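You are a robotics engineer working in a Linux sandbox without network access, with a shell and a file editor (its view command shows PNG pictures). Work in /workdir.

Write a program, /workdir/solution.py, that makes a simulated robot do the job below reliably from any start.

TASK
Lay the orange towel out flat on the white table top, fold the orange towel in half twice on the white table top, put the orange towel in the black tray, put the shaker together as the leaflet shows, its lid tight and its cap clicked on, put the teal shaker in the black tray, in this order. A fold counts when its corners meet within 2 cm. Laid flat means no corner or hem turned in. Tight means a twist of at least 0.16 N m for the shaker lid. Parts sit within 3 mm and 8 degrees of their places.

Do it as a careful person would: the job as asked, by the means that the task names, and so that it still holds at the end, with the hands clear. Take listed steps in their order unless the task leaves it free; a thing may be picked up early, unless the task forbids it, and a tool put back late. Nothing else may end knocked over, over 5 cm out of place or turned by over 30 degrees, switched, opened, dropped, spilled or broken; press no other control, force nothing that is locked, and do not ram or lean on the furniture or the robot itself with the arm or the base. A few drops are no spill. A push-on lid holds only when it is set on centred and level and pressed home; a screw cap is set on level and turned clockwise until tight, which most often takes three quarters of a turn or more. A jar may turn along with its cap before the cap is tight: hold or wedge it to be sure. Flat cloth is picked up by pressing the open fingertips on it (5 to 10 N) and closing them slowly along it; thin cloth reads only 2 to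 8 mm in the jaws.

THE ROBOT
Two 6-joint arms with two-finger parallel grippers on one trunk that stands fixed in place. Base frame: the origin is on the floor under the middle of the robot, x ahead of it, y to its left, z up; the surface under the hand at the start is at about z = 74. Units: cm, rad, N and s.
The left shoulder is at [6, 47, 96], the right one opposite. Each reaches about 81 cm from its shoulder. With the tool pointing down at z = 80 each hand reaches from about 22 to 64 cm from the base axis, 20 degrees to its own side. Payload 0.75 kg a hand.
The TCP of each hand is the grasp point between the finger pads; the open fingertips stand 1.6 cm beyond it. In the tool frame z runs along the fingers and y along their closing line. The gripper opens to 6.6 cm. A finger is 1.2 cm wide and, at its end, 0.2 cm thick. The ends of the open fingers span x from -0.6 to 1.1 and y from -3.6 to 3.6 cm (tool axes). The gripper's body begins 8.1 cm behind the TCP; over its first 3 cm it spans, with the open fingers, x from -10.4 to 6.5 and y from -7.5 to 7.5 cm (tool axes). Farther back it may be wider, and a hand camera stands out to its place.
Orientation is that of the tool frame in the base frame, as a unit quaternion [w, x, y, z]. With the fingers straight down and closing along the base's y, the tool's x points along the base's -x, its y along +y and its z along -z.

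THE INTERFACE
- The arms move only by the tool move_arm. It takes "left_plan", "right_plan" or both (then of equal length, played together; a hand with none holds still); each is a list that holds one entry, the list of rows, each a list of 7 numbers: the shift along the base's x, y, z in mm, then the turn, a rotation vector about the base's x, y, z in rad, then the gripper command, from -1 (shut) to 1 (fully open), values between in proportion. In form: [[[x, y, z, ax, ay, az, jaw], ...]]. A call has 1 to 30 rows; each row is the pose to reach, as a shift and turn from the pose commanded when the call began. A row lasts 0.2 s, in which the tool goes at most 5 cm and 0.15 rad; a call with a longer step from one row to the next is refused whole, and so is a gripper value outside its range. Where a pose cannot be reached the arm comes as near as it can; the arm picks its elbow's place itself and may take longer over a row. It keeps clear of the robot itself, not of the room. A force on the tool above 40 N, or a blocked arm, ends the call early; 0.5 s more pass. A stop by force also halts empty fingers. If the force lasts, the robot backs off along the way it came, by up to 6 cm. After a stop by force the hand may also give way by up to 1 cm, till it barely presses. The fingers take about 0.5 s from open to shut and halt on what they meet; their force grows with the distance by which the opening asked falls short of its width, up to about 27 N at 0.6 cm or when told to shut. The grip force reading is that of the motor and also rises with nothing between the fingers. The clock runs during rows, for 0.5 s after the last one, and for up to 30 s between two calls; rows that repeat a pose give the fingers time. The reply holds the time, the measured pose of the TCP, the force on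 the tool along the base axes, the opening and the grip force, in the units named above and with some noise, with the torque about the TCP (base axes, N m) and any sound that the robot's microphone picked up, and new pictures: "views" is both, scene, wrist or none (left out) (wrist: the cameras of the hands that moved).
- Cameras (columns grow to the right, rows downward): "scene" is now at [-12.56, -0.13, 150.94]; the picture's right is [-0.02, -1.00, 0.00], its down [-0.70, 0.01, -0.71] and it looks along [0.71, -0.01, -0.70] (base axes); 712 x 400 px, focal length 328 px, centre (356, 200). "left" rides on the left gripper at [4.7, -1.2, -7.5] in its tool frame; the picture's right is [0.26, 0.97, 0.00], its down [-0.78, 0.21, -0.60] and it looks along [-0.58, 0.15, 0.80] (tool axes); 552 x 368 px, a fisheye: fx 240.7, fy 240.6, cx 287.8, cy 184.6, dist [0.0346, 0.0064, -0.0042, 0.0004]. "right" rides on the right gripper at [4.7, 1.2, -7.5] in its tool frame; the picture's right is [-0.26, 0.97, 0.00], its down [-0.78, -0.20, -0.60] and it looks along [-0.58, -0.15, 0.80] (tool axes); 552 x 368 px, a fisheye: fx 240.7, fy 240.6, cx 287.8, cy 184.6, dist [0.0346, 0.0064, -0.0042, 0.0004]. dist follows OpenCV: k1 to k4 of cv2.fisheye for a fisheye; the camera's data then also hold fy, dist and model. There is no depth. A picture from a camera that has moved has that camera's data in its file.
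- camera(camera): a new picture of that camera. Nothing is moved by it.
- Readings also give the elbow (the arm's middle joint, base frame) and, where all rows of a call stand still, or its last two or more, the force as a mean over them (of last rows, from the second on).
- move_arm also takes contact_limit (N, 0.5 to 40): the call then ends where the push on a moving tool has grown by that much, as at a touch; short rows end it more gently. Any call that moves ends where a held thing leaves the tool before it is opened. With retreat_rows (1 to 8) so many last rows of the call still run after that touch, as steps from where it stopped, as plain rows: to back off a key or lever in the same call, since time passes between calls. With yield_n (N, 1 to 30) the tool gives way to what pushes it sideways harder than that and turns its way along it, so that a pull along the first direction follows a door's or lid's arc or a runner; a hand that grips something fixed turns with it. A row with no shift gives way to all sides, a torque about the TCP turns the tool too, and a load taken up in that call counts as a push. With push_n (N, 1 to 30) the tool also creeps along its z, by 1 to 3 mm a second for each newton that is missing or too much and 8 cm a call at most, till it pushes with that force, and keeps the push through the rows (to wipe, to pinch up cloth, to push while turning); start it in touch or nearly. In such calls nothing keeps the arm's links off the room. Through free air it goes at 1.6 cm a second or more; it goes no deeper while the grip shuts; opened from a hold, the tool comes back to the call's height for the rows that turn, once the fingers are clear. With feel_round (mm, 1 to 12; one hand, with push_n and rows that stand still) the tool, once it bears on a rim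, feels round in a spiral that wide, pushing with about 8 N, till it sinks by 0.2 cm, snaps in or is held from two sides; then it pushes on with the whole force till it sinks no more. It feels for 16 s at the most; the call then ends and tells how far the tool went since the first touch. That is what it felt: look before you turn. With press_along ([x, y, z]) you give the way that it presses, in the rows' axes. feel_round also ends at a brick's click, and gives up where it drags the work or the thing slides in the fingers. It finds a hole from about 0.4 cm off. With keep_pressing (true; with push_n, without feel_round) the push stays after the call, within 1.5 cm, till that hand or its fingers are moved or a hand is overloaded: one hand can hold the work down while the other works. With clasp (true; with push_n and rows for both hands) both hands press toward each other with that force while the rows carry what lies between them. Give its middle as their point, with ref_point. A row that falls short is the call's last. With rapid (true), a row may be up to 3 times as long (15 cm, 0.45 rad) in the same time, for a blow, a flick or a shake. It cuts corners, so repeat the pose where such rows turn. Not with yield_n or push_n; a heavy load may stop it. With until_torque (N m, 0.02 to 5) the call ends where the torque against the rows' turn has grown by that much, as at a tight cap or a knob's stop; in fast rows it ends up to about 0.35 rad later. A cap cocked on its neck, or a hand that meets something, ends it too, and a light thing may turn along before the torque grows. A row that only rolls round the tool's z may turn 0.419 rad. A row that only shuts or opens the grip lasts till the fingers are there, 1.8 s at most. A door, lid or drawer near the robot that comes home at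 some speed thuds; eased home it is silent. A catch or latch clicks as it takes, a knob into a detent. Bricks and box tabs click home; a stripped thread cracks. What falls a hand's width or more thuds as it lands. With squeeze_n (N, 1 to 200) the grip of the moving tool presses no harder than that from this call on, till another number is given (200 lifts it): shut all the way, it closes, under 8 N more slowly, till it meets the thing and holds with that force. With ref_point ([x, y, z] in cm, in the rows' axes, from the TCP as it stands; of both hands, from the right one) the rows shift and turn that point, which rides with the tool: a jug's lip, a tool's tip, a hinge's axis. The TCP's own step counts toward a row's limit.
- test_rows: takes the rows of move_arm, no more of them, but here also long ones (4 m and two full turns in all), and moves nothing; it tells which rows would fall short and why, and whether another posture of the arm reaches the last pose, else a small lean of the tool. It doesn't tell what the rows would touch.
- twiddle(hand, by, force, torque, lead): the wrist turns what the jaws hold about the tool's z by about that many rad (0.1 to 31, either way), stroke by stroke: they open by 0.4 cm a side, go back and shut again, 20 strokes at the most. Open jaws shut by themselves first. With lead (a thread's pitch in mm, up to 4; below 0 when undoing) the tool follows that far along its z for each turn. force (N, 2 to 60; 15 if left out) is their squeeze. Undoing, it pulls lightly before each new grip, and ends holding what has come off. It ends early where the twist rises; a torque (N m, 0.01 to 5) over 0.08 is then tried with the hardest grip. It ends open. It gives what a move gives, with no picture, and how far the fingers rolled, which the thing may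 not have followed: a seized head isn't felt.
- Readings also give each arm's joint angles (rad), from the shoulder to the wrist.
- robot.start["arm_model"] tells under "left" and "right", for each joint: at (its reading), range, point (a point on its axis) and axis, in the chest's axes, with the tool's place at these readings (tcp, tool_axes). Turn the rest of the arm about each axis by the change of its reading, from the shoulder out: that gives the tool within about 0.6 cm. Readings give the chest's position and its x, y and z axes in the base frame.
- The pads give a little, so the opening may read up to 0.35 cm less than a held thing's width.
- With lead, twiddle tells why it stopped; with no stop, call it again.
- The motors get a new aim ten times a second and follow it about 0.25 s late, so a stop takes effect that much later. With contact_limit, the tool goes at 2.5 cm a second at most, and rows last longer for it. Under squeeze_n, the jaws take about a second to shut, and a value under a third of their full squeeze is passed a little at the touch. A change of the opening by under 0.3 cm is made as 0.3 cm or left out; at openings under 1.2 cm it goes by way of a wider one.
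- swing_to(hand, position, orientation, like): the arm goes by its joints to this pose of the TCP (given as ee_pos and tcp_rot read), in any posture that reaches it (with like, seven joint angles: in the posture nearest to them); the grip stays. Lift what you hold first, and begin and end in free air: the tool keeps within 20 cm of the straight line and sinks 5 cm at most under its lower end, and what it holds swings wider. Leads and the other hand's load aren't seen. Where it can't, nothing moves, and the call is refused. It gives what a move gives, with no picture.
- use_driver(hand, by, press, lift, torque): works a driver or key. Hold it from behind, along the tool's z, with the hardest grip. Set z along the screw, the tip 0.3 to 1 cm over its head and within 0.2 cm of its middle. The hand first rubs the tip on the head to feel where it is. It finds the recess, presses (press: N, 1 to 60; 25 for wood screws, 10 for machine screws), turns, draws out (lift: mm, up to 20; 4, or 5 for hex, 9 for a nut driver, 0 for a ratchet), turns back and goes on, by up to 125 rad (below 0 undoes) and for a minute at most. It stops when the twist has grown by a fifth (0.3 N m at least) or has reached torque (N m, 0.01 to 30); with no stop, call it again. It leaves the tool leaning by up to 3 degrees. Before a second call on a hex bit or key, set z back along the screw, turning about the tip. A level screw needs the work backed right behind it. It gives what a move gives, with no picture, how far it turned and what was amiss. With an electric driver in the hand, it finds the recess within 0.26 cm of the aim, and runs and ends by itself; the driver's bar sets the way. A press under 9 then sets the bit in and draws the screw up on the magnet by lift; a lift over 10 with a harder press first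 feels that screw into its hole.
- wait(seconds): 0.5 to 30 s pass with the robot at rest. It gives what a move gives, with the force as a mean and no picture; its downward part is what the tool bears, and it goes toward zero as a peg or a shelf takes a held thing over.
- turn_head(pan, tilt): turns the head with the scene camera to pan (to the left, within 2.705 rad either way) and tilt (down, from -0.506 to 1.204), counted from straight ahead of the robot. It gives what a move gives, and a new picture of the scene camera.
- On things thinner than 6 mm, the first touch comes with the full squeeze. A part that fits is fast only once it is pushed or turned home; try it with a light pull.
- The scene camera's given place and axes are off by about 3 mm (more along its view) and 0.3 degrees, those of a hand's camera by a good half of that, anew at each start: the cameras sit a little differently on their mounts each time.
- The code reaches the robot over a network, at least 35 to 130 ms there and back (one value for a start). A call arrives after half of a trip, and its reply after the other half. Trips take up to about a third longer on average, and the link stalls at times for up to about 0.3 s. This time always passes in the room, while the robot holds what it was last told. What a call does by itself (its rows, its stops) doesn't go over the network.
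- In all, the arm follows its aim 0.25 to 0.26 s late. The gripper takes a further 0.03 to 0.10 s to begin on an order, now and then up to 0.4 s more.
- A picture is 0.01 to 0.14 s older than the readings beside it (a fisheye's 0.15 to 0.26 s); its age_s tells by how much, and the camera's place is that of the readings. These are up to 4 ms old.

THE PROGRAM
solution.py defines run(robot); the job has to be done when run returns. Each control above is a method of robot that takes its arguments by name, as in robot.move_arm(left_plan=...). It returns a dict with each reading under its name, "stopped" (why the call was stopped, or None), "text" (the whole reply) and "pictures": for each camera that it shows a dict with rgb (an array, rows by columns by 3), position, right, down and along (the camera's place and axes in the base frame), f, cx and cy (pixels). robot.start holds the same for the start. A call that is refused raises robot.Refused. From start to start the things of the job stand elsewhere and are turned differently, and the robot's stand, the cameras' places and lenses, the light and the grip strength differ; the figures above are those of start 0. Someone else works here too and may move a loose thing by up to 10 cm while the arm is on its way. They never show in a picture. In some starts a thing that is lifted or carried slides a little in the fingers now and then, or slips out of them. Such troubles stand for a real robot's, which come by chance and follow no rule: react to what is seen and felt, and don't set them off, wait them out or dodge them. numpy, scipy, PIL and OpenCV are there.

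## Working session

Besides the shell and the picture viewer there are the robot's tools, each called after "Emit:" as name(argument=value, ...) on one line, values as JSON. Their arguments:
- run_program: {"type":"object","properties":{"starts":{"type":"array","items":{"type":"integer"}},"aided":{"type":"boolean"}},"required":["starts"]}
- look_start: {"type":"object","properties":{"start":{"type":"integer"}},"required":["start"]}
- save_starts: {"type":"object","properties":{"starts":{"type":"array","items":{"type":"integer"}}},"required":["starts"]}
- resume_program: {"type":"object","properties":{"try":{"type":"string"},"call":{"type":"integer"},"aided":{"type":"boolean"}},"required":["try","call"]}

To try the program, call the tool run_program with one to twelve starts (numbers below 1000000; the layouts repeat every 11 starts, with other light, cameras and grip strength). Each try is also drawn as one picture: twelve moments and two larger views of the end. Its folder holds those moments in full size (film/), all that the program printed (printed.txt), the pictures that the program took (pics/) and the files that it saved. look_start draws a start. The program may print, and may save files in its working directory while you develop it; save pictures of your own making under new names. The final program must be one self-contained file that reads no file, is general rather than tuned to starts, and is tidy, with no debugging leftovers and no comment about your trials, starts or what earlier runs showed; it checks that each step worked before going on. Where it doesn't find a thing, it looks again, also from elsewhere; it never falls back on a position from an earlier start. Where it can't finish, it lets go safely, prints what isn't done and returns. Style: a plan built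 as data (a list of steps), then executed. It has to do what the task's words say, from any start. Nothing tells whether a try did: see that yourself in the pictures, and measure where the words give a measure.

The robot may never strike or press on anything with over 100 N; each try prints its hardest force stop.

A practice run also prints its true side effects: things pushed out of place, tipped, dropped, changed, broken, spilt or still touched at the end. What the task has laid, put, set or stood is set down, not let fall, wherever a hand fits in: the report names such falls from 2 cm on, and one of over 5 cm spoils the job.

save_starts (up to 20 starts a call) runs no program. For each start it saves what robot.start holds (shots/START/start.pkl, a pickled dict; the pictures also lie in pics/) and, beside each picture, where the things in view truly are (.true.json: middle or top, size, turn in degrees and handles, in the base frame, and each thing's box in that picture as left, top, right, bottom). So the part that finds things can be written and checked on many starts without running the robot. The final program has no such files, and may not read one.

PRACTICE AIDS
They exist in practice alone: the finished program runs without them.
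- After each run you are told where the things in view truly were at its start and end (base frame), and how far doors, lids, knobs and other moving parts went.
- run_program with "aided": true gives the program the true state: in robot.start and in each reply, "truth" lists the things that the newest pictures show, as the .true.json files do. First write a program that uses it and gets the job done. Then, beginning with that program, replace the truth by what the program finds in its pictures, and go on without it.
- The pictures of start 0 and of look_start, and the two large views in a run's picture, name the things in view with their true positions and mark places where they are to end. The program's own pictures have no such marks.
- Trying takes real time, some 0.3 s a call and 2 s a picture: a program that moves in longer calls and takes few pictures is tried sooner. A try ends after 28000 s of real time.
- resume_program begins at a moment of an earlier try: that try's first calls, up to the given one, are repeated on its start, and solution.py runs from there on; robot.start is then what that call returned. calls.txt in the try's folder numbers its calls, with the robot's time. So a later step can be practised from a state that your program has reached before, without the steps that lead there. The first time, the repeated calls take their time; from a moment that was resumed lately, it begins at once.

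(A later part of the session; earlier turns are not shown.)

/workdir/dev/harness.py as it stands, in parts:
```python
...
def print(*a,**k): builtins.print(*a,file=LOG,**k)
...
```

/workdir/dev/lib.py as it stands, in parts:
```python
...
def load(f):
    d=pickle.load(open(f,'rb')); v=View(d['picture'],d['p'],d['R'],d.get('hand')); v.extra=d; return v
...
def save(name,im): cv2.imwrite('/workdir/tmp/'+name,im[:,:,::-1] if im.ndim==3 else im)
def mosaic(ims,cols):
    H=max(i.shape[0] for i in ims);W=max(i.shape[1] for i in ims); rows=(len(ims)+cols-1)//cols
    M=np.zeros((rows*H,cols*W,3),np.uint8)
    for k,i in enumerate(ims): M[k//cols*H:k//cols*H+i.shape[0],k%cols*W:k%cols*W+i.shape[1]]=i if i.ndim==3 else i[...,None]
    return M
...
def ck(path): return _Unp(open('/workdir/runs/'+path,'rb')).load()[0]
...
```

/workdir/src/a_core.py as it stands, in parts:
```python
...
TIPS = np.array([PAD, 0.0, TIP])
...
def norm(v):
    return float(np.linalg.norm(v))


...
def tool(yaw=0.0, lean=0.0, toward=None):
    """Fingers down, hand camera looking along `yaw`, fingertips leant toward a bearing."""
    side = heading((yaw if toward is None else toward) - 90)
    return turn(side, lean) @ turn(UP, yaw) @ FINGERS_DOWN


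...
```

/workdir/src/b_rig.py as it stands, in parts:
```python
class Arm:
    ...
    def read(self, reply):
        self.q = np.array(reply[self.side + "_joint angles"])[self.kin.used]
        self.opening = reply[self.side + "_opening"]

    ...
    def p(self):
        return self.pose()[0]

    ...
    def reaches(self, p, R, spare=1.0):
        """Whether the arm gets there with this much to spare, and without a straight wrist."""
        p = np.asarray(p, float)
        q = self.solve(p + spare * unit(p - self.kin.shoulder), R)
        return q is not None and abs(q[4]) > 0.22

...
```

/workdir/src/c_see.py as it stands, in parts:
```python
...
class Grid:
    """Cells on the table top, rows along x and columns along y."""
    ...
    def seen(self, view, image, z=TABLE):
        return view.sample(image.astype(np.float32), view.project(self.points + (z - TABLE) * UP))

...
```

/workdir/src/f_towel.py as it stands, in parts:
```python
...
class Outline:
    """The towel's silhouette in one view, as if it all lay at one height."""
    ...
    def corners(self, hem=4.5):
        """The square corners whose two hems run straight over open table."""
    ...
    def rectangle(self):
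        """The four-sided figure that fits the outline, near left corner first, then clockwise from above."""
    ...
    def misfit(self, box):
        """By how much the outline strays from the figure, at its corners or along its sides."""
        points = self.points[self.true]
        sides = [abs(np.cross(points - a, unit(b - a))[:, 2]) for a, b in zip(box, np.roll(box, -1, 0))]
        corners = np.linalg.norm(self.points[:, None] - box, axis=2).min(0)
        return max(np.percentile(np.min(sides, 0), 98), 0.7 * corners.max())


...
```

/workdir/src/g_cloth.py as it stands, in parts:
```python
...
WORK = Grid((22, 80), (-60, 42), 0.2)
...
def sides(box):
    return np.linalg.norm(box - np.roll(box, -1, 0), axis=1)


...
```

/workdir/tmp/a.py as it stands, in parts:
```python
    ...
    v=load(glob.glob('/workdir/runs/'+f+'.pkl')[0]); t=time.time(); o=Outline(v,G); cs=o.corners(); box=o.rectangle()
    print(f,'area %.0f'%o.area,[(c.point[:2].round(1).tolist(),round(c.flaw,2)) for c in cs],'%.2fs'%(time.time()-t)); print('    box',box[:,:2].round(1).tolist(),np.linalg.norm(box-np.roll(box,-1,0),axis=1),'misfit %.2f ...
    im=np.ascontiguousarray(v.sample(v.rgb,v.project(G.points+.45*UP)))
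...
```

```bash
cd /workdir && cat dev/lib.py dev/build.py dev/lg.sh dev/two.py dev/mos.py && ls runs | tail -40 && grep -h ">> \|box\|CHECK" runs/027_start0/log.txt | cut -c1-260
```

```text
import glob,pickle,json,time,numpy as np
np.set_printoptions(precision=2, suppress=True, linewidth=170)
exec(''.join(open(f).read() for f in sorted(glob.glob('/workdir/src/*.py'))))
def load(f):
    d=pickle.load(open(f,'rb')); v=View(d['picture'],d['p'],d['R'],d.get('hand')); v.extra=d; return v
def shot(n,cam='scene'):
    s=pickle.load(open(f'/workdir/shots/{n}/start.pkl','rb')); v=View(s['pictures'][cam])
    T={t['name']:t for t in json.load(open(f'/workdir/shots/{n}/pics/000_{cam}.true.json'))['things']}
    return v,T
def save(name,im): cv2.imwrite('/workdir/tmp/'+name,im[:,:,::-1] if im.ndim==3 else im)
def mosaic(ims,cols):
    H=max(i.shape[0] for i in ims);W=max(i.shape[1] for i in ims); rows=(len(ims)+cols-1)//cols
    M=np.zeros((rows*H,cols*W,3),np.uint8)
    for k,i in enumerate(ims): M[k//cols*H:k//cols*H+i.shape[0],k%cols*W:k%cols*W+i.shape[1]]=i if i.ndim==3 else i[...,None]
    return M
PAL=np.array([(255,255,255),(150,150,150),(255,0,255),(0,0,0),(255,230,0),(255,110,0),(0,160,160),(0,0,200)],np.uint8)
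def draw(im,v,part,foot,axes=np.eye(3),col=(255,0,0),z=1):
    m=part.mask(v,foot,axes,np.zeros(2,int),np.array(v.rgb.shape[1::-1]),z)
    cs,_=cv2.findContours(m,cv2.RETR_LIST,cv2.CHAIN_APPROX_NONE); cv2.drawContours(im,cs,-1,col,1); return im
NAMES={'teal shaker':BOTTLE,'whisk ball':BALL,'carry ring':RING,'yellow strainer':STRAINER,'shaker lid':LID,'spout cap':CAP}
def true_foot(t):
    c=at(t['centre'],t['foot_top_z'][0])
    return c-1.2*heading(t['yaw']) if t['name']=='carry ring' else c
class _Unp(pickle.Unpickler):
    def persistent_load(s, n): return globals()[n]
def ck(path): return _Unp(open('/workdir/runs/'+path,'rb')).load()[0]
def pic(path):
    d=json.load(open(path[:-4]+'.json')); d=dict(d.get('camera',d)); d['rgb']=cv2.imread(path)[:,:,::-1].copy(); return d
def calviews(run,name='room'):
    """The 17 calibration views of a run, calibrated."""
    job=ck('%s/ck_%s.pkl'%(run,name)); rig=job.rig; views=[]; P='/workdir/runs/%s/pics/'%run
    for arm in rig.arms:
        fs=sorted(glob.glob(P+'*_%s.png'%arm.side)); p0=pic(fs[0]); 
        for f in fs[1:9]:
            d=pic(f); Rc=camera_axes(d); s=arm.sign
            mount=np.array([[0.26*s,0.97,0],[-0.78,0.21*s,-0.6],[-0.58,0.15*s,0.8]]).T; mount=Rotation.from_matrix(mount).as_matrix()
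            R=Rc@mount.T; p=np.array(d['position'])-R@[4.7,-1.2*s,-7.5]
            o,sh=arm.offsets,arm.shift; arm.offsets,arm.shift=np.zeros(6),np.zeros(3); q=arm.solve(p,R); arm.offsets,arm.shift=o,sh
            views.append(arm.view(d,q))
    views.append(rig.scene(pic(sorted(glob.glob(P+'*scene.png'))[1])))
    return job,views
import sys,glob
files=sorted(glob.glob('/workdir/src/*.py'))+(['/workdir/dev/harness.py','/workdir/dev/common.py',sys.argv[1]] if len(sys.argv)>1 else [])
s=''.join(open(f).read() for f in files); open('/workdir/solution.py','w').write(s); compile(s,'solution.py','exec'); print(s.count('\n'),'lines')
#!/bin/sh
for r in "$@"; do cut -c1-200 /workdir/runs/$r*/log.txt | grep -v "^>> pinch_up\|^pinch_up -> True\|^resumed\|^== check"; done
import sys,glob,subprocess,cv2,numpy as np
# two.py run from to [crop] : hand views on top, scene crops below
run=glob.glob('/workdir/runs/'+sys.argv[1]+'*')[0]; lo,hi=int(sys.argv[2]),int(sys.argv[3]); crop=sys.argv[4] if len(sys.argv)>4 else '320,170,540,320'
fs=[f for f in sorted(glob.glob(run+'/v/*.png')) if lo<=int(f.split('/')[-1][:3])<=hi]
h=[f for f in fs if 'scene' not in f]; s=[f+':'+crop for f in fs if f.endswith('_scene.png') and 'pinch_up' not in f]; ims=[]
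for l,sc in ((h,'0.6'),(s,'1.5')):
    if l: subprocess.run(['python3','/workdir/dev/mos.py','/workdir/tmp/m.png','5',sc,'1']+l); ims.append(cv2.imread('/workdir/tmp/m.png'))
w=max(i.shape[1] for i in ims); cv2.imwrite('/workdir/tmp/m.png',np.vstack([np.pad(i,((0,0),(0,w-i.shape[1]),(0,0))) for i in ims]))
import sys,cv2,numpy as np,glob
# usage: mos.py out cols scale rot180 files...
out,cols,sc,r=sys.argv[1],int(sys.argv[2]),float(sys.argv[3]),int(sys.argv[4])
import os
if os.path.exists(out): os.remove(out)
ims=[]
for f in sys.argv[5:]:
    crop=None
    if ':' in f: f,c=f.split(':'); crop=list(map(int,c.split(',')))
    f=sorted(glob.glob(f))[0]; im=cv2.imread(f)
    if crop: im=im[crop[1]:crop[3],crop[0]:crop[2]]
    if r and 'scene' not in f: im=im[::-1,::-1]
    im=cv2.resize(im,None,fx=sc,fy=sc,interpolation=cv2.INTER_CUBIC if sc>1 else cv2.INTER_AREA)
    cv2.putText(im,f.split('/')[-1][:-4],(2,12),0,0.45,(255,0,255),1)
    ims.append(im)
H=max(i.shape[0] for i in ims);W=max(i.shape[1] for i in ims)
rows=(len(ims)+cols-1)//cols
M=np.zeros((rows*H,cols*W,3),np.uint8)
for k,i in enumerate(ims): M[k//cols*H:k//cols*H+i.shape[0],k%cols*W:k%cols*W+i.shape[1]]=i
cv2.imwrite(out,M)
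026_start7
026_start8
027_start0
027_start1
027_start2
027_start3
027_start5
027_start6
027_start7
027_start8
028_start0
029_start1
030_start0
031_start0
032_start0
033_start1
034_start0
035_start0
036_start0
036_start1
036_start2
037_start0
037_start1
038_start0
038_start17
038_start18
038_start2
039_start0
039_start17
039_start18
039_start2
040_start0
040_start2
041_start0
041_start2
041_start3
041_start5
042_start5
042_start7
042_start8
>> room c122 [[65.9, 21.6, 74.3], [59.9, 7.1, 74.3], [56.5, -2.1, 74.3], [67.2, 23.5, 74.3]] 0.24 82.8 open 6.61 6.55 sides [15.69  9.81 27.75  2.3 ] diag [25.5  17.95]
>> pinch_up c131 [[65.9, 21.6, 74.3], [59.9, 7.1, 74.3], [56.6, -2.3, 76.2], [67.2, 23.5, 74.3]] 0.22 82.9 open 6.61 0.49 sides [15.69  9.96 27.89  2.3 ] diag [25.65 17.95]
>> trail c139 [[39.9, 11.6, 74.3], [40.7, -19.2, 81.1], [45.8, -17.6, 106.8], [50.3, -8.8, 74.3]] 0.3 106.8 open 6.61 0.41 sides [30.81  5.35  9.88 22.9 ] diag [29.79 14.15]
>> pinch_up c147 [[40.5, 11.6, 76.7], [40.6, -19.4, 81.0], [45.9, -17.7, 106.7], [50.6, -8.9, 74.3]] 0.27 106.7 open 0.65 0.41 sides [31.    5.57  9.98 22.85] diag [29.79 14.5 ]
>> stretch c162 [[47.1, 25.7, 105.9], [47.3, -9.8, 87.2], [47.1, -30.4, 107.1], [47.8, 7.1, 85.0]] 0.18 107.1 open 0.47 0.4 sides [35.5  20.6  37.51 18.61] diag [56.1  16.91]
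>> lay_tips c174 [[49.2, 25.5, 87.9], [38.6, -9.1, 74.8], [56.9, -23.9, 74.3], [36.9, 7.7, 74.5]] 0.39 88.6 open 0.47 4.48 sides [36.19 23.54 37.4  21.64] diag [50.   16.89]
>> pinch_up c182 [[49.2, 25.6, 87.9], [38.5, -8.5, 76.8], [56.9, -23.8, 74.3], [36.8, 7.8, 74.5]] 0.39 88.5 open 0.47 0.38 sides [35.74 23.93 37.45 21.69] diag [50.   16.39]
>> stretch c188 [[45.7, 18.2, 105.7], [45.5, -23.3, 105.6], [51.0, -25.5, 80.1], [47.7, 18.4, 81.4]] 0.15 106.7 open 0.47 0.34 sides [41.5   5.92 44.02  2.01] diag [44.02 41.76]
   box [[33.1, 16.8], [58.9, 19.5], [59.3, -24.8], [30.0, -23.4]] [25.96 44.29 29.39 40.26] misfit 1.95 area 1148.1200000000001
CHECK spread False
>> spread c199 [[32.0, 18.6, 74.3], [29.3, -23.3, 74.3], [58.4, -24.8, 74.3], [55.8, 19.8, 74.3]] 0.89 76.4 open 4.54 4.5 sides [41.99 29.14 44.68 23.83] diag [50.8 50.6]
>> pinch_up c212 [[28.9, 19.3, 74.6], [30.9, -24.7, 74.3], [57.8, -23.4, 78.2], [55.8, 19.4, 77.4]] 0.87 78.2 open 0.34 0.32 sides [44.05 26.93 42.85 26.9 ] diag [51.56 50.64]
>> stretch c219 [[48.6, 19.9, 79.8], [45.0, -24.5, 79.7], [47.5, -24.3, 107.3], [47.7, 19.8, 106.7]] 0.16 107.3 open 0.34 0.32 sides [44.55  2.51 44.1   0.91] diag [44.21 44.38]
   box [[29.9, 20.2], [58.2, 19.3], [58.4, -23.7], [28.9, -24.2]] [28.34 43.03 29.53 44.37] misfit 0.58 area 1278.6000000000001
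CHECK spread False
>> spread c231 [[30.1, 20.6, 74.3], [29.2, -24.3, 74.3], [58.9, -22.9, 74.3], [58.9, 20.4, 74.4]] 0.98 74.6 open 4.46 4.46 sides [44.91 29.73 43.3  28.8 ] diag [52.17 53.67]
>> pinch_up c244 [[32.4, 19.5, 76.5], [31.1, -23.1, 76.7], [58.6, -23.1, 74.3], [57.0, 21.4, 74.4]] 0.93 78.2 open 0.34 0.2 sides [42.62 27.5  44.53 24.67] diag [50.01 51.49]
>> stretch c251 [[46.7, 20.4, 105.4], [47.2, -23.9, 105.6], [50.2, -23.4, 79.5], [45.8, 20.9, 79.0]] 0.09 106.9 open 0.34 0.2 sides [44.3   3.04 44.52  1.03] diag [43.94 44.82]
   box [[28.9, 20.0], [57.9, 20.5], [58.7, -23.8], [29.0, -23.7]] [29.03 44.4  29.69 43.69] misfit 0.47 area 1306.9600000000003
CHECK spread True
>> spread c262 [[28.3, 20.4, 74.8], [28.5, -23.8, 74.3], [58.2, -23.5, 74.3], [57.4, 21.2, 74.3]] 1.0 74.9 open 4.46 4.46 sides [44.2  29.7  44.71 29.11] diag [53.12 53.48]
>> pinch_up c274 [[31.1, 19.9, 78.0], [30.9, -23.2, 77.9], [57.7, -23.6, 74.3], [57.3, 21.1, 74.3]] 0.95 78.1 open 0.45 0.32 sides [43.1  26.8  44.7  26.23] diag [50.99 51.57]
   box [[45.2, 20.4], [59.6, 20.6], [61.7, -23.0], [45.8, -24.1]] [14.46 43.66 15.87 44.59] misfit 0.61 area 679.3200000000002
CHECK fold_lengthwise True
>> fold_lengthwise c283 [[58.9, 21.7, 75.1], [62.3, -22.0, 74.3], [58.8, -23.7, 74.3], [57.6, 21.1, 74.3]] 0.53 76.5 open 4.5 4.46 sides [43.83  3.89 44.82  1.43] diag [45.4  43.36]
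>> pinch_up c292 [[58.9, 21.2, 75.1], [62.8, -21.7, 76.8], [59.0, -21.4, 78.8], [57.6, 20.6, 74.3]] 0.51 78.8 open 4.5 0.47 sides [43.08  3.81 42.02  1.43] diag [42.6  42.62]
   box [[45.7, -2.5], [61.3, -1.0], [63.5, -23.4], [46.9, -24.0]] [15.64 22.47 16.67 21.5 ] misfit 1.04 area 357.76000000000005
CHECK fold_crosswise True
>> fold_crosswise c302 [[60.8, -1.5, 74.3], [55.6, -2.3, 75.2], [57.9, -2.4, 79.0], [59.0, -2.1, 74.3]] 0.26 79.0 open 4.5 4.52 sides [5.26 2.3  1.14 1.9 ] diag [3.04 3.41]
>> pinch_up c312 [[61.1, -2.3, 74.3], [55.8, -3.0, 75.1], [58.2, -3.5, 78.9], [59.2, -2.8, 74.3]] 0.25 79.6 open 4.5 0.97 sides [5.35 2.45 1.22 1.96] diag [3.14 3.41]
CHECK stow_towel None
>> stow_towel c322 [[61.3, -39.8, 75.3], [60.6, -39.3, 74.8], [54.7, -37.9, 74.7], [61.8, -42.3, 74.8]] 0.27 78.6 open 4.5 5.51 sides [0.86 6.06 8.35 2.55] diag [6.87 3.23]
```

```bash
cd /workdir && cat runs/035_start*/log.txt | cut -c1-240 | tail -50; ls runs/035_start*/v | tr '\n' ' '
```

```text
>> pinch_up c274 [[30.5, 21.4, 74.4], [29.9, -23.5, 74.3], [56.5, -23.4, 78.0], [56.0, 20.4, 76.2]] 0.94 78.1 open 0.32 0.27 sides [44.9  26.6  43.8  25.52] diag [51.8  51.07]
   pinched [[30.5, 21.4, 74.4], [29.9, -23.5, 74.3], [56.5, -23.4, 78.0], [56.0, 20.4, 76.2]] 78.1 l[56.1 18.6 76.9] o0.32 r[ 56.7 -21.5  76.8] o0.27
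   top [[29.6, 21.4, 74.4], [30.3, -23.3, 74.3], [44.6, -22.3, 86.3], [45.7, 21.9, 84.8]] 86.3 l[45.8 20.3 85.4] o0.32 r[ 44.6 -20.4  84.8] o0.27
     K [29.97 21.12] 0.14 E [48.37 17.92] 2.0 reach 11.30 excess 3.88
     K [ 30.67 -23.08] 0.38 E [ 47.72 -22.64] 0.52 reach 11.30 excess 2.55
   half [[29.6, 21.4, 74.4], [30.3, -23.3, 74.3], [37.6, -22.3, 83.5], [37.6, 22.0, 81.7]] 83.5 l[37.6 20.4 82.1] o0.31 r[ 38.  -20.3  81.7] o0.25
     K [30.03 21.12] 0.26 E [44.36 21.52] 0.47 reach 11.30 excess -0.17
     K [ 30.67 -23.01] 0.31 E [ 45.02 -22.64] 0.41 reach 11.30 excess -0.16
   end [[29.5, 21.3, 74.5], [30.9, -23.3, 74.3], [32.4, -22.2, 77.4], [33.0, 22.1, 75.5]] 77.4 l[33.1 20.5 75.8] o0.31 r[ 33.5 -20.3  75.3] o0.25
   open [[29.5, 21.4, 74.4], [30.7, -23.2, 74.3], [31.1, -21.5, 77.0], [31.3, 21.7, 76.9]] 77.0 l[32.5 20.9 76.2] o3.49 r[ 33.2 -20.7  76.3] o3.49
   off [[29.5, 21.4, 74.4], [30.7, -23.2, 74.3], [30.6, -21.8, 74.9], [30.0, 21.9, 76.2]] 76.2 l[30.  21.1 82.2] o3.49 r[ 30.7 -20.6  82.5] o3.49
   box [[29.2, 22.1], [43.5, 22.0], [44.9, -22.3], [30.3, -22.8]] [14.24 44.31 14.65 44.91] misfit 0.92 area 654.4000000000001
>> fold1 c298 [[29.5, 21.4, 74.4], [30.7, -23.2, 74.3], [30.6, -21.8, 74.9], [30.0, 21.9, 76.2]] 0.53 76.2 open 3.49 3.49 sides [44.62  1.4  43.7   0.71] diag [43.21 45.11]
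== checkpoint fold1 call 298 t 634.5 real 107
end [ 30.29 -22.82  74.  ] [ 31.04 -22.97  74.  ]
pinch_up -> True
>> pinch_up c307 [[29.3, 20.4, 74.4], [32.5, -23.6, 76.0], [31.3, -21.8, 77.0], [29.8, 20.9, 76.1]] 0.5 79.0 open 3.49 0.49 sides [44.12  2.16 42.73  0.71] diag [42.25 44.58]
   pinched [[29.3, 20.4, 74.4], [32.5, -23.5, 76.0], [31.3, -21.8, 77.0], [29.8, 20.9, 76.1]] 79.0 r[ 38.  -20.   77.2] o0.49
   dragged [[29.9, 0.2, 74.3], [33.8, -41.8, 84.0], [31.8, -39.3, 85.8], [30.4, 0.7, 76.1]] 87.7 r[ 38.5 -38.1  86.1] o0.49
   top [[29.9, 0.2, 74.4], [34.1, -26.8, 90.6], [30.7, -23.0, 92.3], [30.4, 0.7, 76.1]] 93.5 r[ 37.2 -21.6  92. ] o0.49
     K [30.23  0.39] 0.87 E [ 30.85 -26.25] 0.76 reach 18.80 excess 4.65
   half [[29.9, 0.2, 74.4], [32.8, -14.7, 86.1], [30.0, -9.0, 86.6], [30.4, 0.7, 76.1]] 88.2 r[36.8 -9.9 86.5] o0.49
     K [30.31  0.35] 0.81 E [ 30.6  -23.38] 0.72 reach 18.80 excess 1.74
   half [[29.9, 0.2, 74.4], [33.4, -14.0, 86.9], [30.1, -9.1, 87.9], [30.4, 0.8, 76.1]] 89.1 r[36.9 -8.9 87.6] o0.49
     K [30.19  0.33] 0.9 E [ 30.36 -21.54] 0.54 reach 20.30 excess -0.13
   end [[29.7, 0.3, 74.3], [34.8, -5.5, 79.2], [30.7, 1.2, 76.1], [30.1, 0.9, 75.9]] 79.2 r[36.8 -0.9 76.6] o0.50
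   open [[29.6, 0.3, 74.3], [34.4, -6.7, 77.9], [30.4, 1.2, 75.8], [29.7, 0.9, 75.5]] 78.0 r[36.5 -0.2 76.2] o4.03
Traceback (most recent call last):
  File "solution.py", line 1798, in run
    try: main(robot)
         ~~~~^^^^^^^
  File "solution.py", line 1901, in main
    fold2(job); is_folded(job); tw(job,'fold2'); mark(job,'fold2')
    ~~~~~^^^^^
  File "solution.py", line 1883, in fold2
    turn_over(job,[f],lambda a:_scene(rig))
    ~~~~~~~~~^^^^^^^^^^^^^^^^^^^^^^^^^^^^^^
  File "solution.py", line 1847, in turn_over
    release(job,{f.arm:f.falling()[-1] for f in flaps},flaps[0].onward,3.0+.5*flaps[0].layers)
    ~~~~~~~^^^^^^^^^^^^^^^^^^^^^^^^^^^^^^^^^^^^^^^^^^^^^^^^^^^^^^^^^^^^^^^^^^^^^^^^^^^^^^^^^^^
  File "solution.py", line 1810, in release
    rig.follow({a:[(a.p+2*onward+1*UP,a.R),(a.p+2.5*onward+6*UP,a.R)] for a in poses},speed=4); cs(job,'off')
    ~~~~~~~~~~^^^^^^^^^^^^^^^^^^^^^^^^^^^^^^^^^^^^^^^^^^^^^^^^^^^^^^^^^^^^^^^^^^^^^^^^^^^^^^^^
  File "solution.py", line 353, in follow
    routes = {arm: arm.route(poses) for arm, poses in routes.items()}
                   ~~~~~~~~~^^^^^^^
  File "solution.py", line 251, in route
    raise Trouble(f"the {self.side} hand cannot reach {np.round(p)}")
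<run_path>.Trouble: the right hand cannot reach [37.  2. 84.]

001_scene_c263.pkl 001_scene_c263.png 002_left_c266.pkl 002_left_c266.png 003_right_c267.pkl 003_right_c267.png 004_pinch_up_scene.pkl 004_pinch_up_scene.png 005_pinched_scene.pkl 005_pinched_scene.png 006_top_scene.pkl 006_top_scene.png 007_left_c278.pkl 007_left_c278.png 008_right_c279.pkl 008_right_c279.png 009_half_scene.pkl 009_half_scene.png 010_left_c282.pkl 010_left_c282.png 011_right_c283.pkl 011_right_c283.png 012_end_scene.pkl 012_end_scene.png 013_open_scene.pkl 013_open_scene.png 014_left_c288.pkl 014_left_c288.png 015_right_c289.pkl 015_right_c289.png 016_off_scene.pkl 016_off_scene.png 017_left_c292.pkl 017_left_c292.png 018_right_c293.pkl 018_right_c293.png 019_scene_c297.pkl 019_scene_c297.png 020_fold1_scene.pkl 020_fold1_scene.png 021_scene_c299.pkl 021_scene_c299.png 022_right_c301.pkl 022_right_c301.png 023_pinch_up_scene.pkl 023_pinch_up_scene.png 024_pinched_scene.pkl 024_pinched_scene.png 025_right_c309.pkl 025_right_c309.png 026_dragged_scene.pkl 026_dragged_scene.png 027_top_scene.pkl 027_top_scene.png 028_half_scene.pkl 028_half_scene.png 029_half_scene.pkl 029_half_scene.png 030_end_scene.pkl 030_end_scene.png 031_open_scene.pkl 031_open_scene.png 032_right_c325.pkl 032_right_c325.png 
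```

```bash
cd /workdir && python3 dev/mos.py tmp/m.png 4 2.2 1 runs/035_start0/v/020*.png:340,170,560,330 runs/035_start0/v/024*.png:340,170,560,330 runs/035_start0/v/026*.png:340,170,560,330 runs/035_start0/v/027*.png:340,170,560,330 runs/035_start0/v/028*.png:340,170,560,330 runs/035_start0/v/029*.png:340,170,560,330 runs/035_start0/v/030*.png:340,170,560,330 runs/035_start0/v/031*.png:340,170,560,330
cat > tmp/k.py <<'E'
exec(open('/workdir/dev/lib.py').read())
job=ck('035_start0/ck_fold1.pkl'); arm=job.rig.right
print(np.round(arm.kin.low,2),np.round(arm.kin.high,2))
for y,z in ((-38,86),(-30,90),(-22,92),(-15,90),(-10,87),(-5,81),(-1,76.5)):
    out=[]
    for toward in (-90,90):
        ls=[l for l in range(0,91,5) if arm.reaches(np.array([36,y,z])-tool(0,l,toward)@TIPS,tool(0,l,toward),0.5)]
        out.append(ls)
    print(y,z,out[0],'|',out[1][-1:] )
E
python3 tmp/k.py
```

```text
[-3.03 -1.8   0.48 -3.03 -1.81 -3.03] [3.03 1.2  3.09 3.03 2.18 3.03]
-38 86 [0, 5, 10, 15, 20, 25, 30, 35, 40, 45, 50, 55, 60, 65, 70, 75, 80, 85, 90] | [90]
-30 90 [0, 5, 10, 15, 20, 25, 30, 35, 40, 45, 50, 55, 60, 65, 70, 75, 80, 85] | [90]
-22 92 [0, 5, 10, 15, 20, 25, 30, 35, 40, 45, 50, 55, 60, 65] | [90]
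-15 90 [0, 5, 10, 15, 20, 25, 30, 35, 40, 45, 50] | [90]
-10 87 [0, 5, 10, 15, 20, 25, 30, 35] | [90]
-5 81 [0, 5, 10, 15, 20] | [90]
-1 76.5 [0, 5, 10] | [90]
```

View /workdir/tmp/m.png

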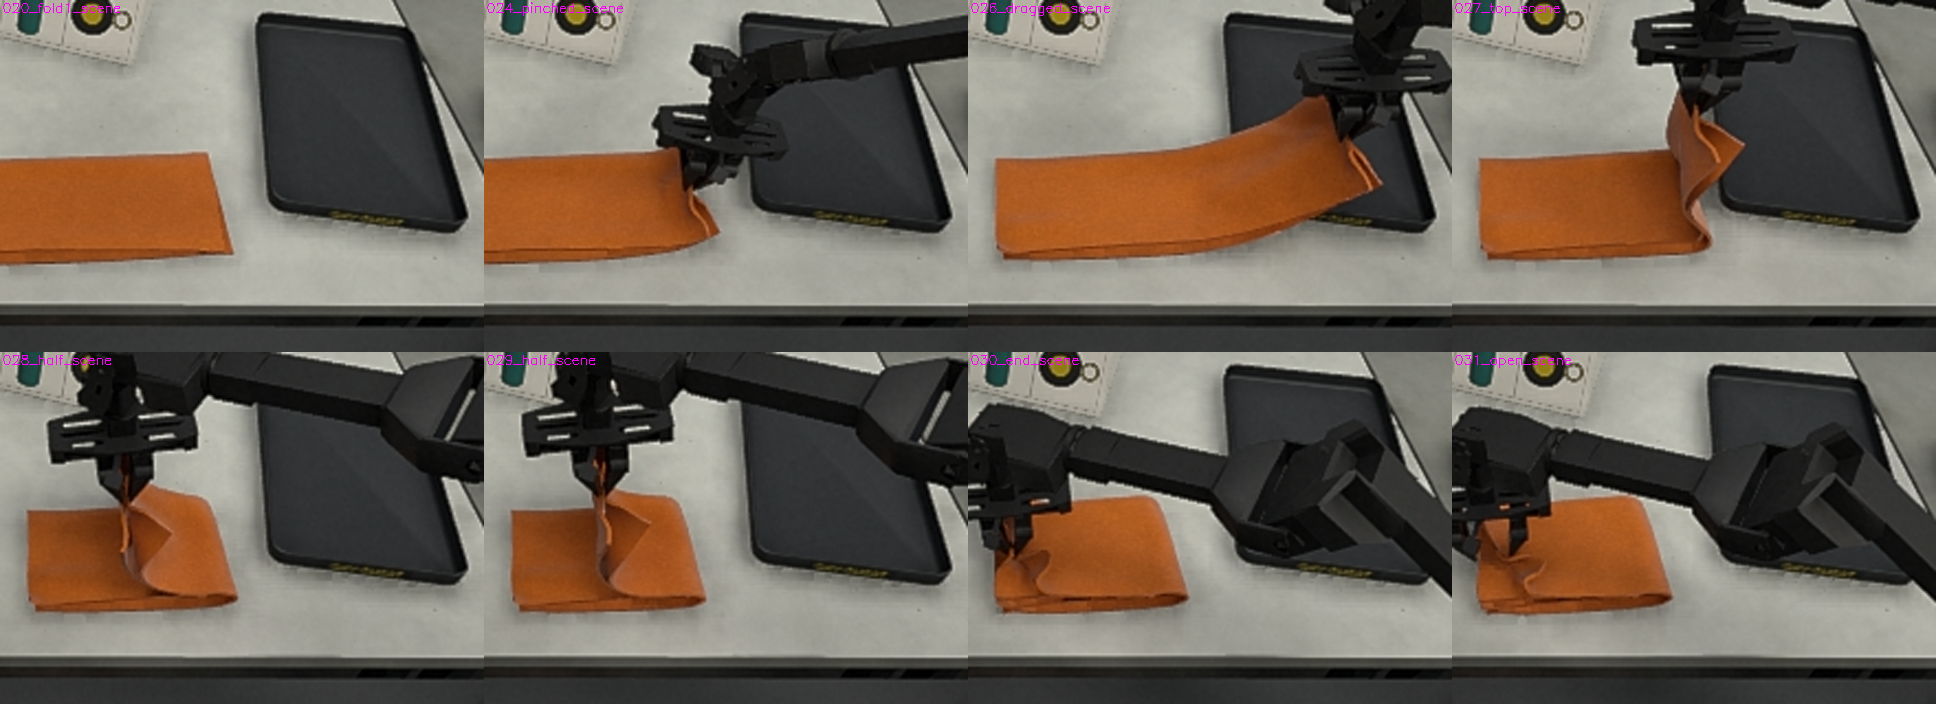

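```bash
cd /workdir && cat > tmp/fl.py <<'E'
exec(open('/workdir/dev/lib.py').read())
import re,sys
ims=[]
for d in sorted(glob.glob('/workdir/runs/027_start*')):
    L=[l for l in open(d+'/log.txt') if l.startswith('>> spread')]
    for l,f in zip(L,sorted(glob.glob(d+'/v/*_spread_scene.pkl'))):
        v=load(f); o=Outline(v,WORK); box=o.rectangle()
        m=re.search(r'(\[\[.*\]\]) (\S+) (\S+)',l); c=np.array(eval(m.group(1)))
        cs=[min((k for k in o.corners() if norm(k.point-p)<4),key=lambda k:k.flaw,default=None) for p in box]
        pts=np.array([k.point if k else p for k,p in zip(cs,box)])
        t=np.array([c[np.argmin(np.linalg.norm(c[:,:2]-p[:2],axis=1))] for p in box])
        print(len(ims),d[-6:],'open',m.group(2),'top',m.group(3),'flaw',np.array([k.flaw if k else 9 for k in cs]),'sides',sides(pts).round(1),'true',sides(t*[1,1,0]).round(1),'mis %.2f'%o.misfit(pts),'area %.0f'%o.area)
        g=Grid((24,66),(-30,28),0.2); im=g.seen(v,v.rgb)[::-1,::-1].astype(np.uint8).copy(); cv2.putText(im,str(len(ims)),(2,14),0,.5,(255,0,255),1); ims.append(im)
save('m.png',mosaic(ims,6))
E
python3 tmp/fl.py
```

```text
0 start0 open 0.89 top 76.4 flaw [9.   0.52 0.51 0.27] sides [23.4 44.3 28.8 40. ] true [23.8 44.7 29.1 42. ] mis 2.02 area 1148
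1 start0 open 0.98 top 74.6 flaw [0.53 0.73 0.48 0.48] sides [28.7 43.2 29.7 44.8] true [28.8 43.3 29.7 44.9] mis 1.15 area 1279
2 start0 open 1.0 top 74.9 flaw [0.66 0.21 0.31 0.3 ] sides [28.4 44.5 29.6 43.6] true [29.1 44.7 29.7 44.2] mis 0.56 area 1307
3 start1 open 0.98 top 74.9 flaw [0.58 0.67 0.57 0.35] sides [29.2 44.3 28.7 43.2] true [29.3 44.8 29.  43.5] mis 0.72 area 1268
4 start1 open 0.98 top 75.3 flaw [0.48 0.44 1.13 0.61] sides [28.4 43.1 29.3 44.4] true [29.1 43.3 28.9 44.7] mis 1.29 area 1260
5 start1 open 0.94 top 75.5 flaw [0.45 0.34 0.52 0.53] sides [27.9 44.1 28.2 41.3] true [28.8 44.7 28.7 42.4] mis 1.41 area 1209
6 start1 open 0.96 top 75.2 flaw [0.37 0.59 1.2  0.4 ] sides [28.6 42.7 28.3 44.1] true [29.1 43.2 28.2 44.7] mis 1.68 area 1235
7 start2 open 0.98 top 75.3 flaw [0.53 0.39 0.45 0.79] sides [28.8 44.3 28.5 42.9] true [28.9 44.7 28.4 43. ] mis 1.13 area 1268
8 start2 open 0.98 top 74.7 flaw [0.54 0.88 0.4  0.14] sides [28.6 43.2 29.1 44.5] true [28.6 43.4 29.4 44.7] mis 1.31 area 1266
9 start2 open 0.92 top 75.3 flaw [1.25 0.74 0.6  0.46] sides [26.5 45.2 27.2 44.2] true [24.7 44.6 25.6 43.8] mis 1.07 area 1189
10 start2 open 0.8 top 76.3 flaw [0.53 1.31 0.95 0.48] sides [24.8 44.5 25.  45.2] true [21.  43.7 19.8 44.5] mis 1.55 area 1085
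11 start3 open 0.81 top 77.2 flaw [0.81 0.41 0.49 0.43] sides [21.7 44.1 28.5 39. ] true [15.5 44.5 29.  42. ] mis 3.49 area 1039
12 start3 open 0.98 top 75.0 flaw [0.36 0.67 0.49 0.39] sides [28.6 43.1 29.5 44.6] true [28.7 43.4 29.6 44.9] mis 1.06 area 1273
13 start3 open 0.98 top 75.0 flaw [0.36 0.67 0.49 0.39] sides [28.5 43.1 29.5 44.6] true [28.7 43.4 29.6 44.9] mis 1.03 area 1274
14 start3 open 0.98 top 75.0 flaw [0.36 0.73 0.49 0.39] sides [28.6 43.2 29.5 44.6] true [28.7 43.4 29.6 44.9] mis 1.04 area 1273
15 start5 open 0.89 top 77.8 flaw [9.   0.47 0.44 0.28] sides [26.7 44.3 28.4 38. ] true [28.7 44.6 29.3 38.4] mis 3.42 area 1122
16 start5 open 0.97 top 75.1 flaw [0.43 0.79 0.87 0.37] sides [28.5 43.6 28.7 44.5] true [28.7 43.8 28.9 44.7] mis 1.59 area 1262
17 start5 open 0.98 top 75.1 flaw [0.41 0.2  0.67 0.46] sides [29.3 44.8 28.4 42.6] true [29.7 44.9 29.5 42.9] mis 0.66 area 1287
18 start5 open 0.99 top 75.1 flaw [0.49 9.   9.   0.53] sides [29.6 44.3 28.7 42.8] true [29.7 44.6 29.6 43.2] mis 0.71 area 1286
19 start6 open 0.99 top 75.2 flaw [9.   0.39 0.43 0.4 ] sides [27.7 44.  29.  43.4] true [28.7 44.7 29.3 43.6] mis 0.89 area 1276
20 start6 open 0.97 top 75.6 flaw [0.44 0.49 9.   0.36] sides [29.2 42.2 27.  44.6] true [29.8 43.1 28.4 44.8] mis 1.40 area 1260
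21 start6 open 0.57 top 78.3 flaw [0.37 9.   9.   9.  ] sides [25.9 24.9 18.3 26.8] true [18.7 44.6 18.  26. ] mis 3.56 area 494
22 start6 open 0.57 top 76.1 flaw [0.7  0.49 9.   9.  ] sides [28.6 42.  21.8 42.2] true [28.9 52.4  0.  42.8] mis 10.91 area 721
23 start7 open 0.98 top 75.0 flaw [0.88 0.55 0.63 0.39] sides [28.7 44.4 28.8 43.6] true [28.8 44.8 29.2 43.7] mis 1.15 area 1260
24 start7 open 0.99 top 75.4 flaw [0.36 0.42 0.96 0.34] sides [28.2 44.3 28.6 44.5] true [29.2 44.3 28.7 44.8] mis 1.07 area 1274
25 start7 open 0.98 top 76.1 flaw [0.42 0.46 0.68 0.67] sides [28.8 44.4 26.9 43.3] true [29.3 44.5 25.2 44.1] mis 1.31 area 1263
26 start7 open 0.97 top 76.3 flaw [0.34 0.4  0.68 0.37] sides [29.1 44.4 26.4 44.2] true [29.2 43.8 23.6 44.8] mis 1.02 area 1263
27 start8 open 0.88 top 76.4 flaw [9.   0.46 0.45 0.49] sides [23.8 44.  28.5 39. ] true [25.7 44.5 29.1 41. ] mis 2.32 area 1123
28 start8 open 0.98 top 75.2 flaw [0.32 0.47 0.77 0.37] sides [28.7 43.7 28.5 44.2] true [29.4 43.9 28.8 44.9] mis 1.02 area 1253
29 start8 open 1.0 top 75.2 flaw [0.57 0.31 0.42 0.36] sides [28.8 44.2 29.  42.6] true [29.5 44.8 29.5 43.4] mis 0.62 area 1270
30 start8 open 0.98 top 75.0 flaw [0.47 0.31 0.78 0.14] sides [28.7 43.7 28.7 44.2] true [29.4 43.7 29.  44.9] mis 0.76 area 1265
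```

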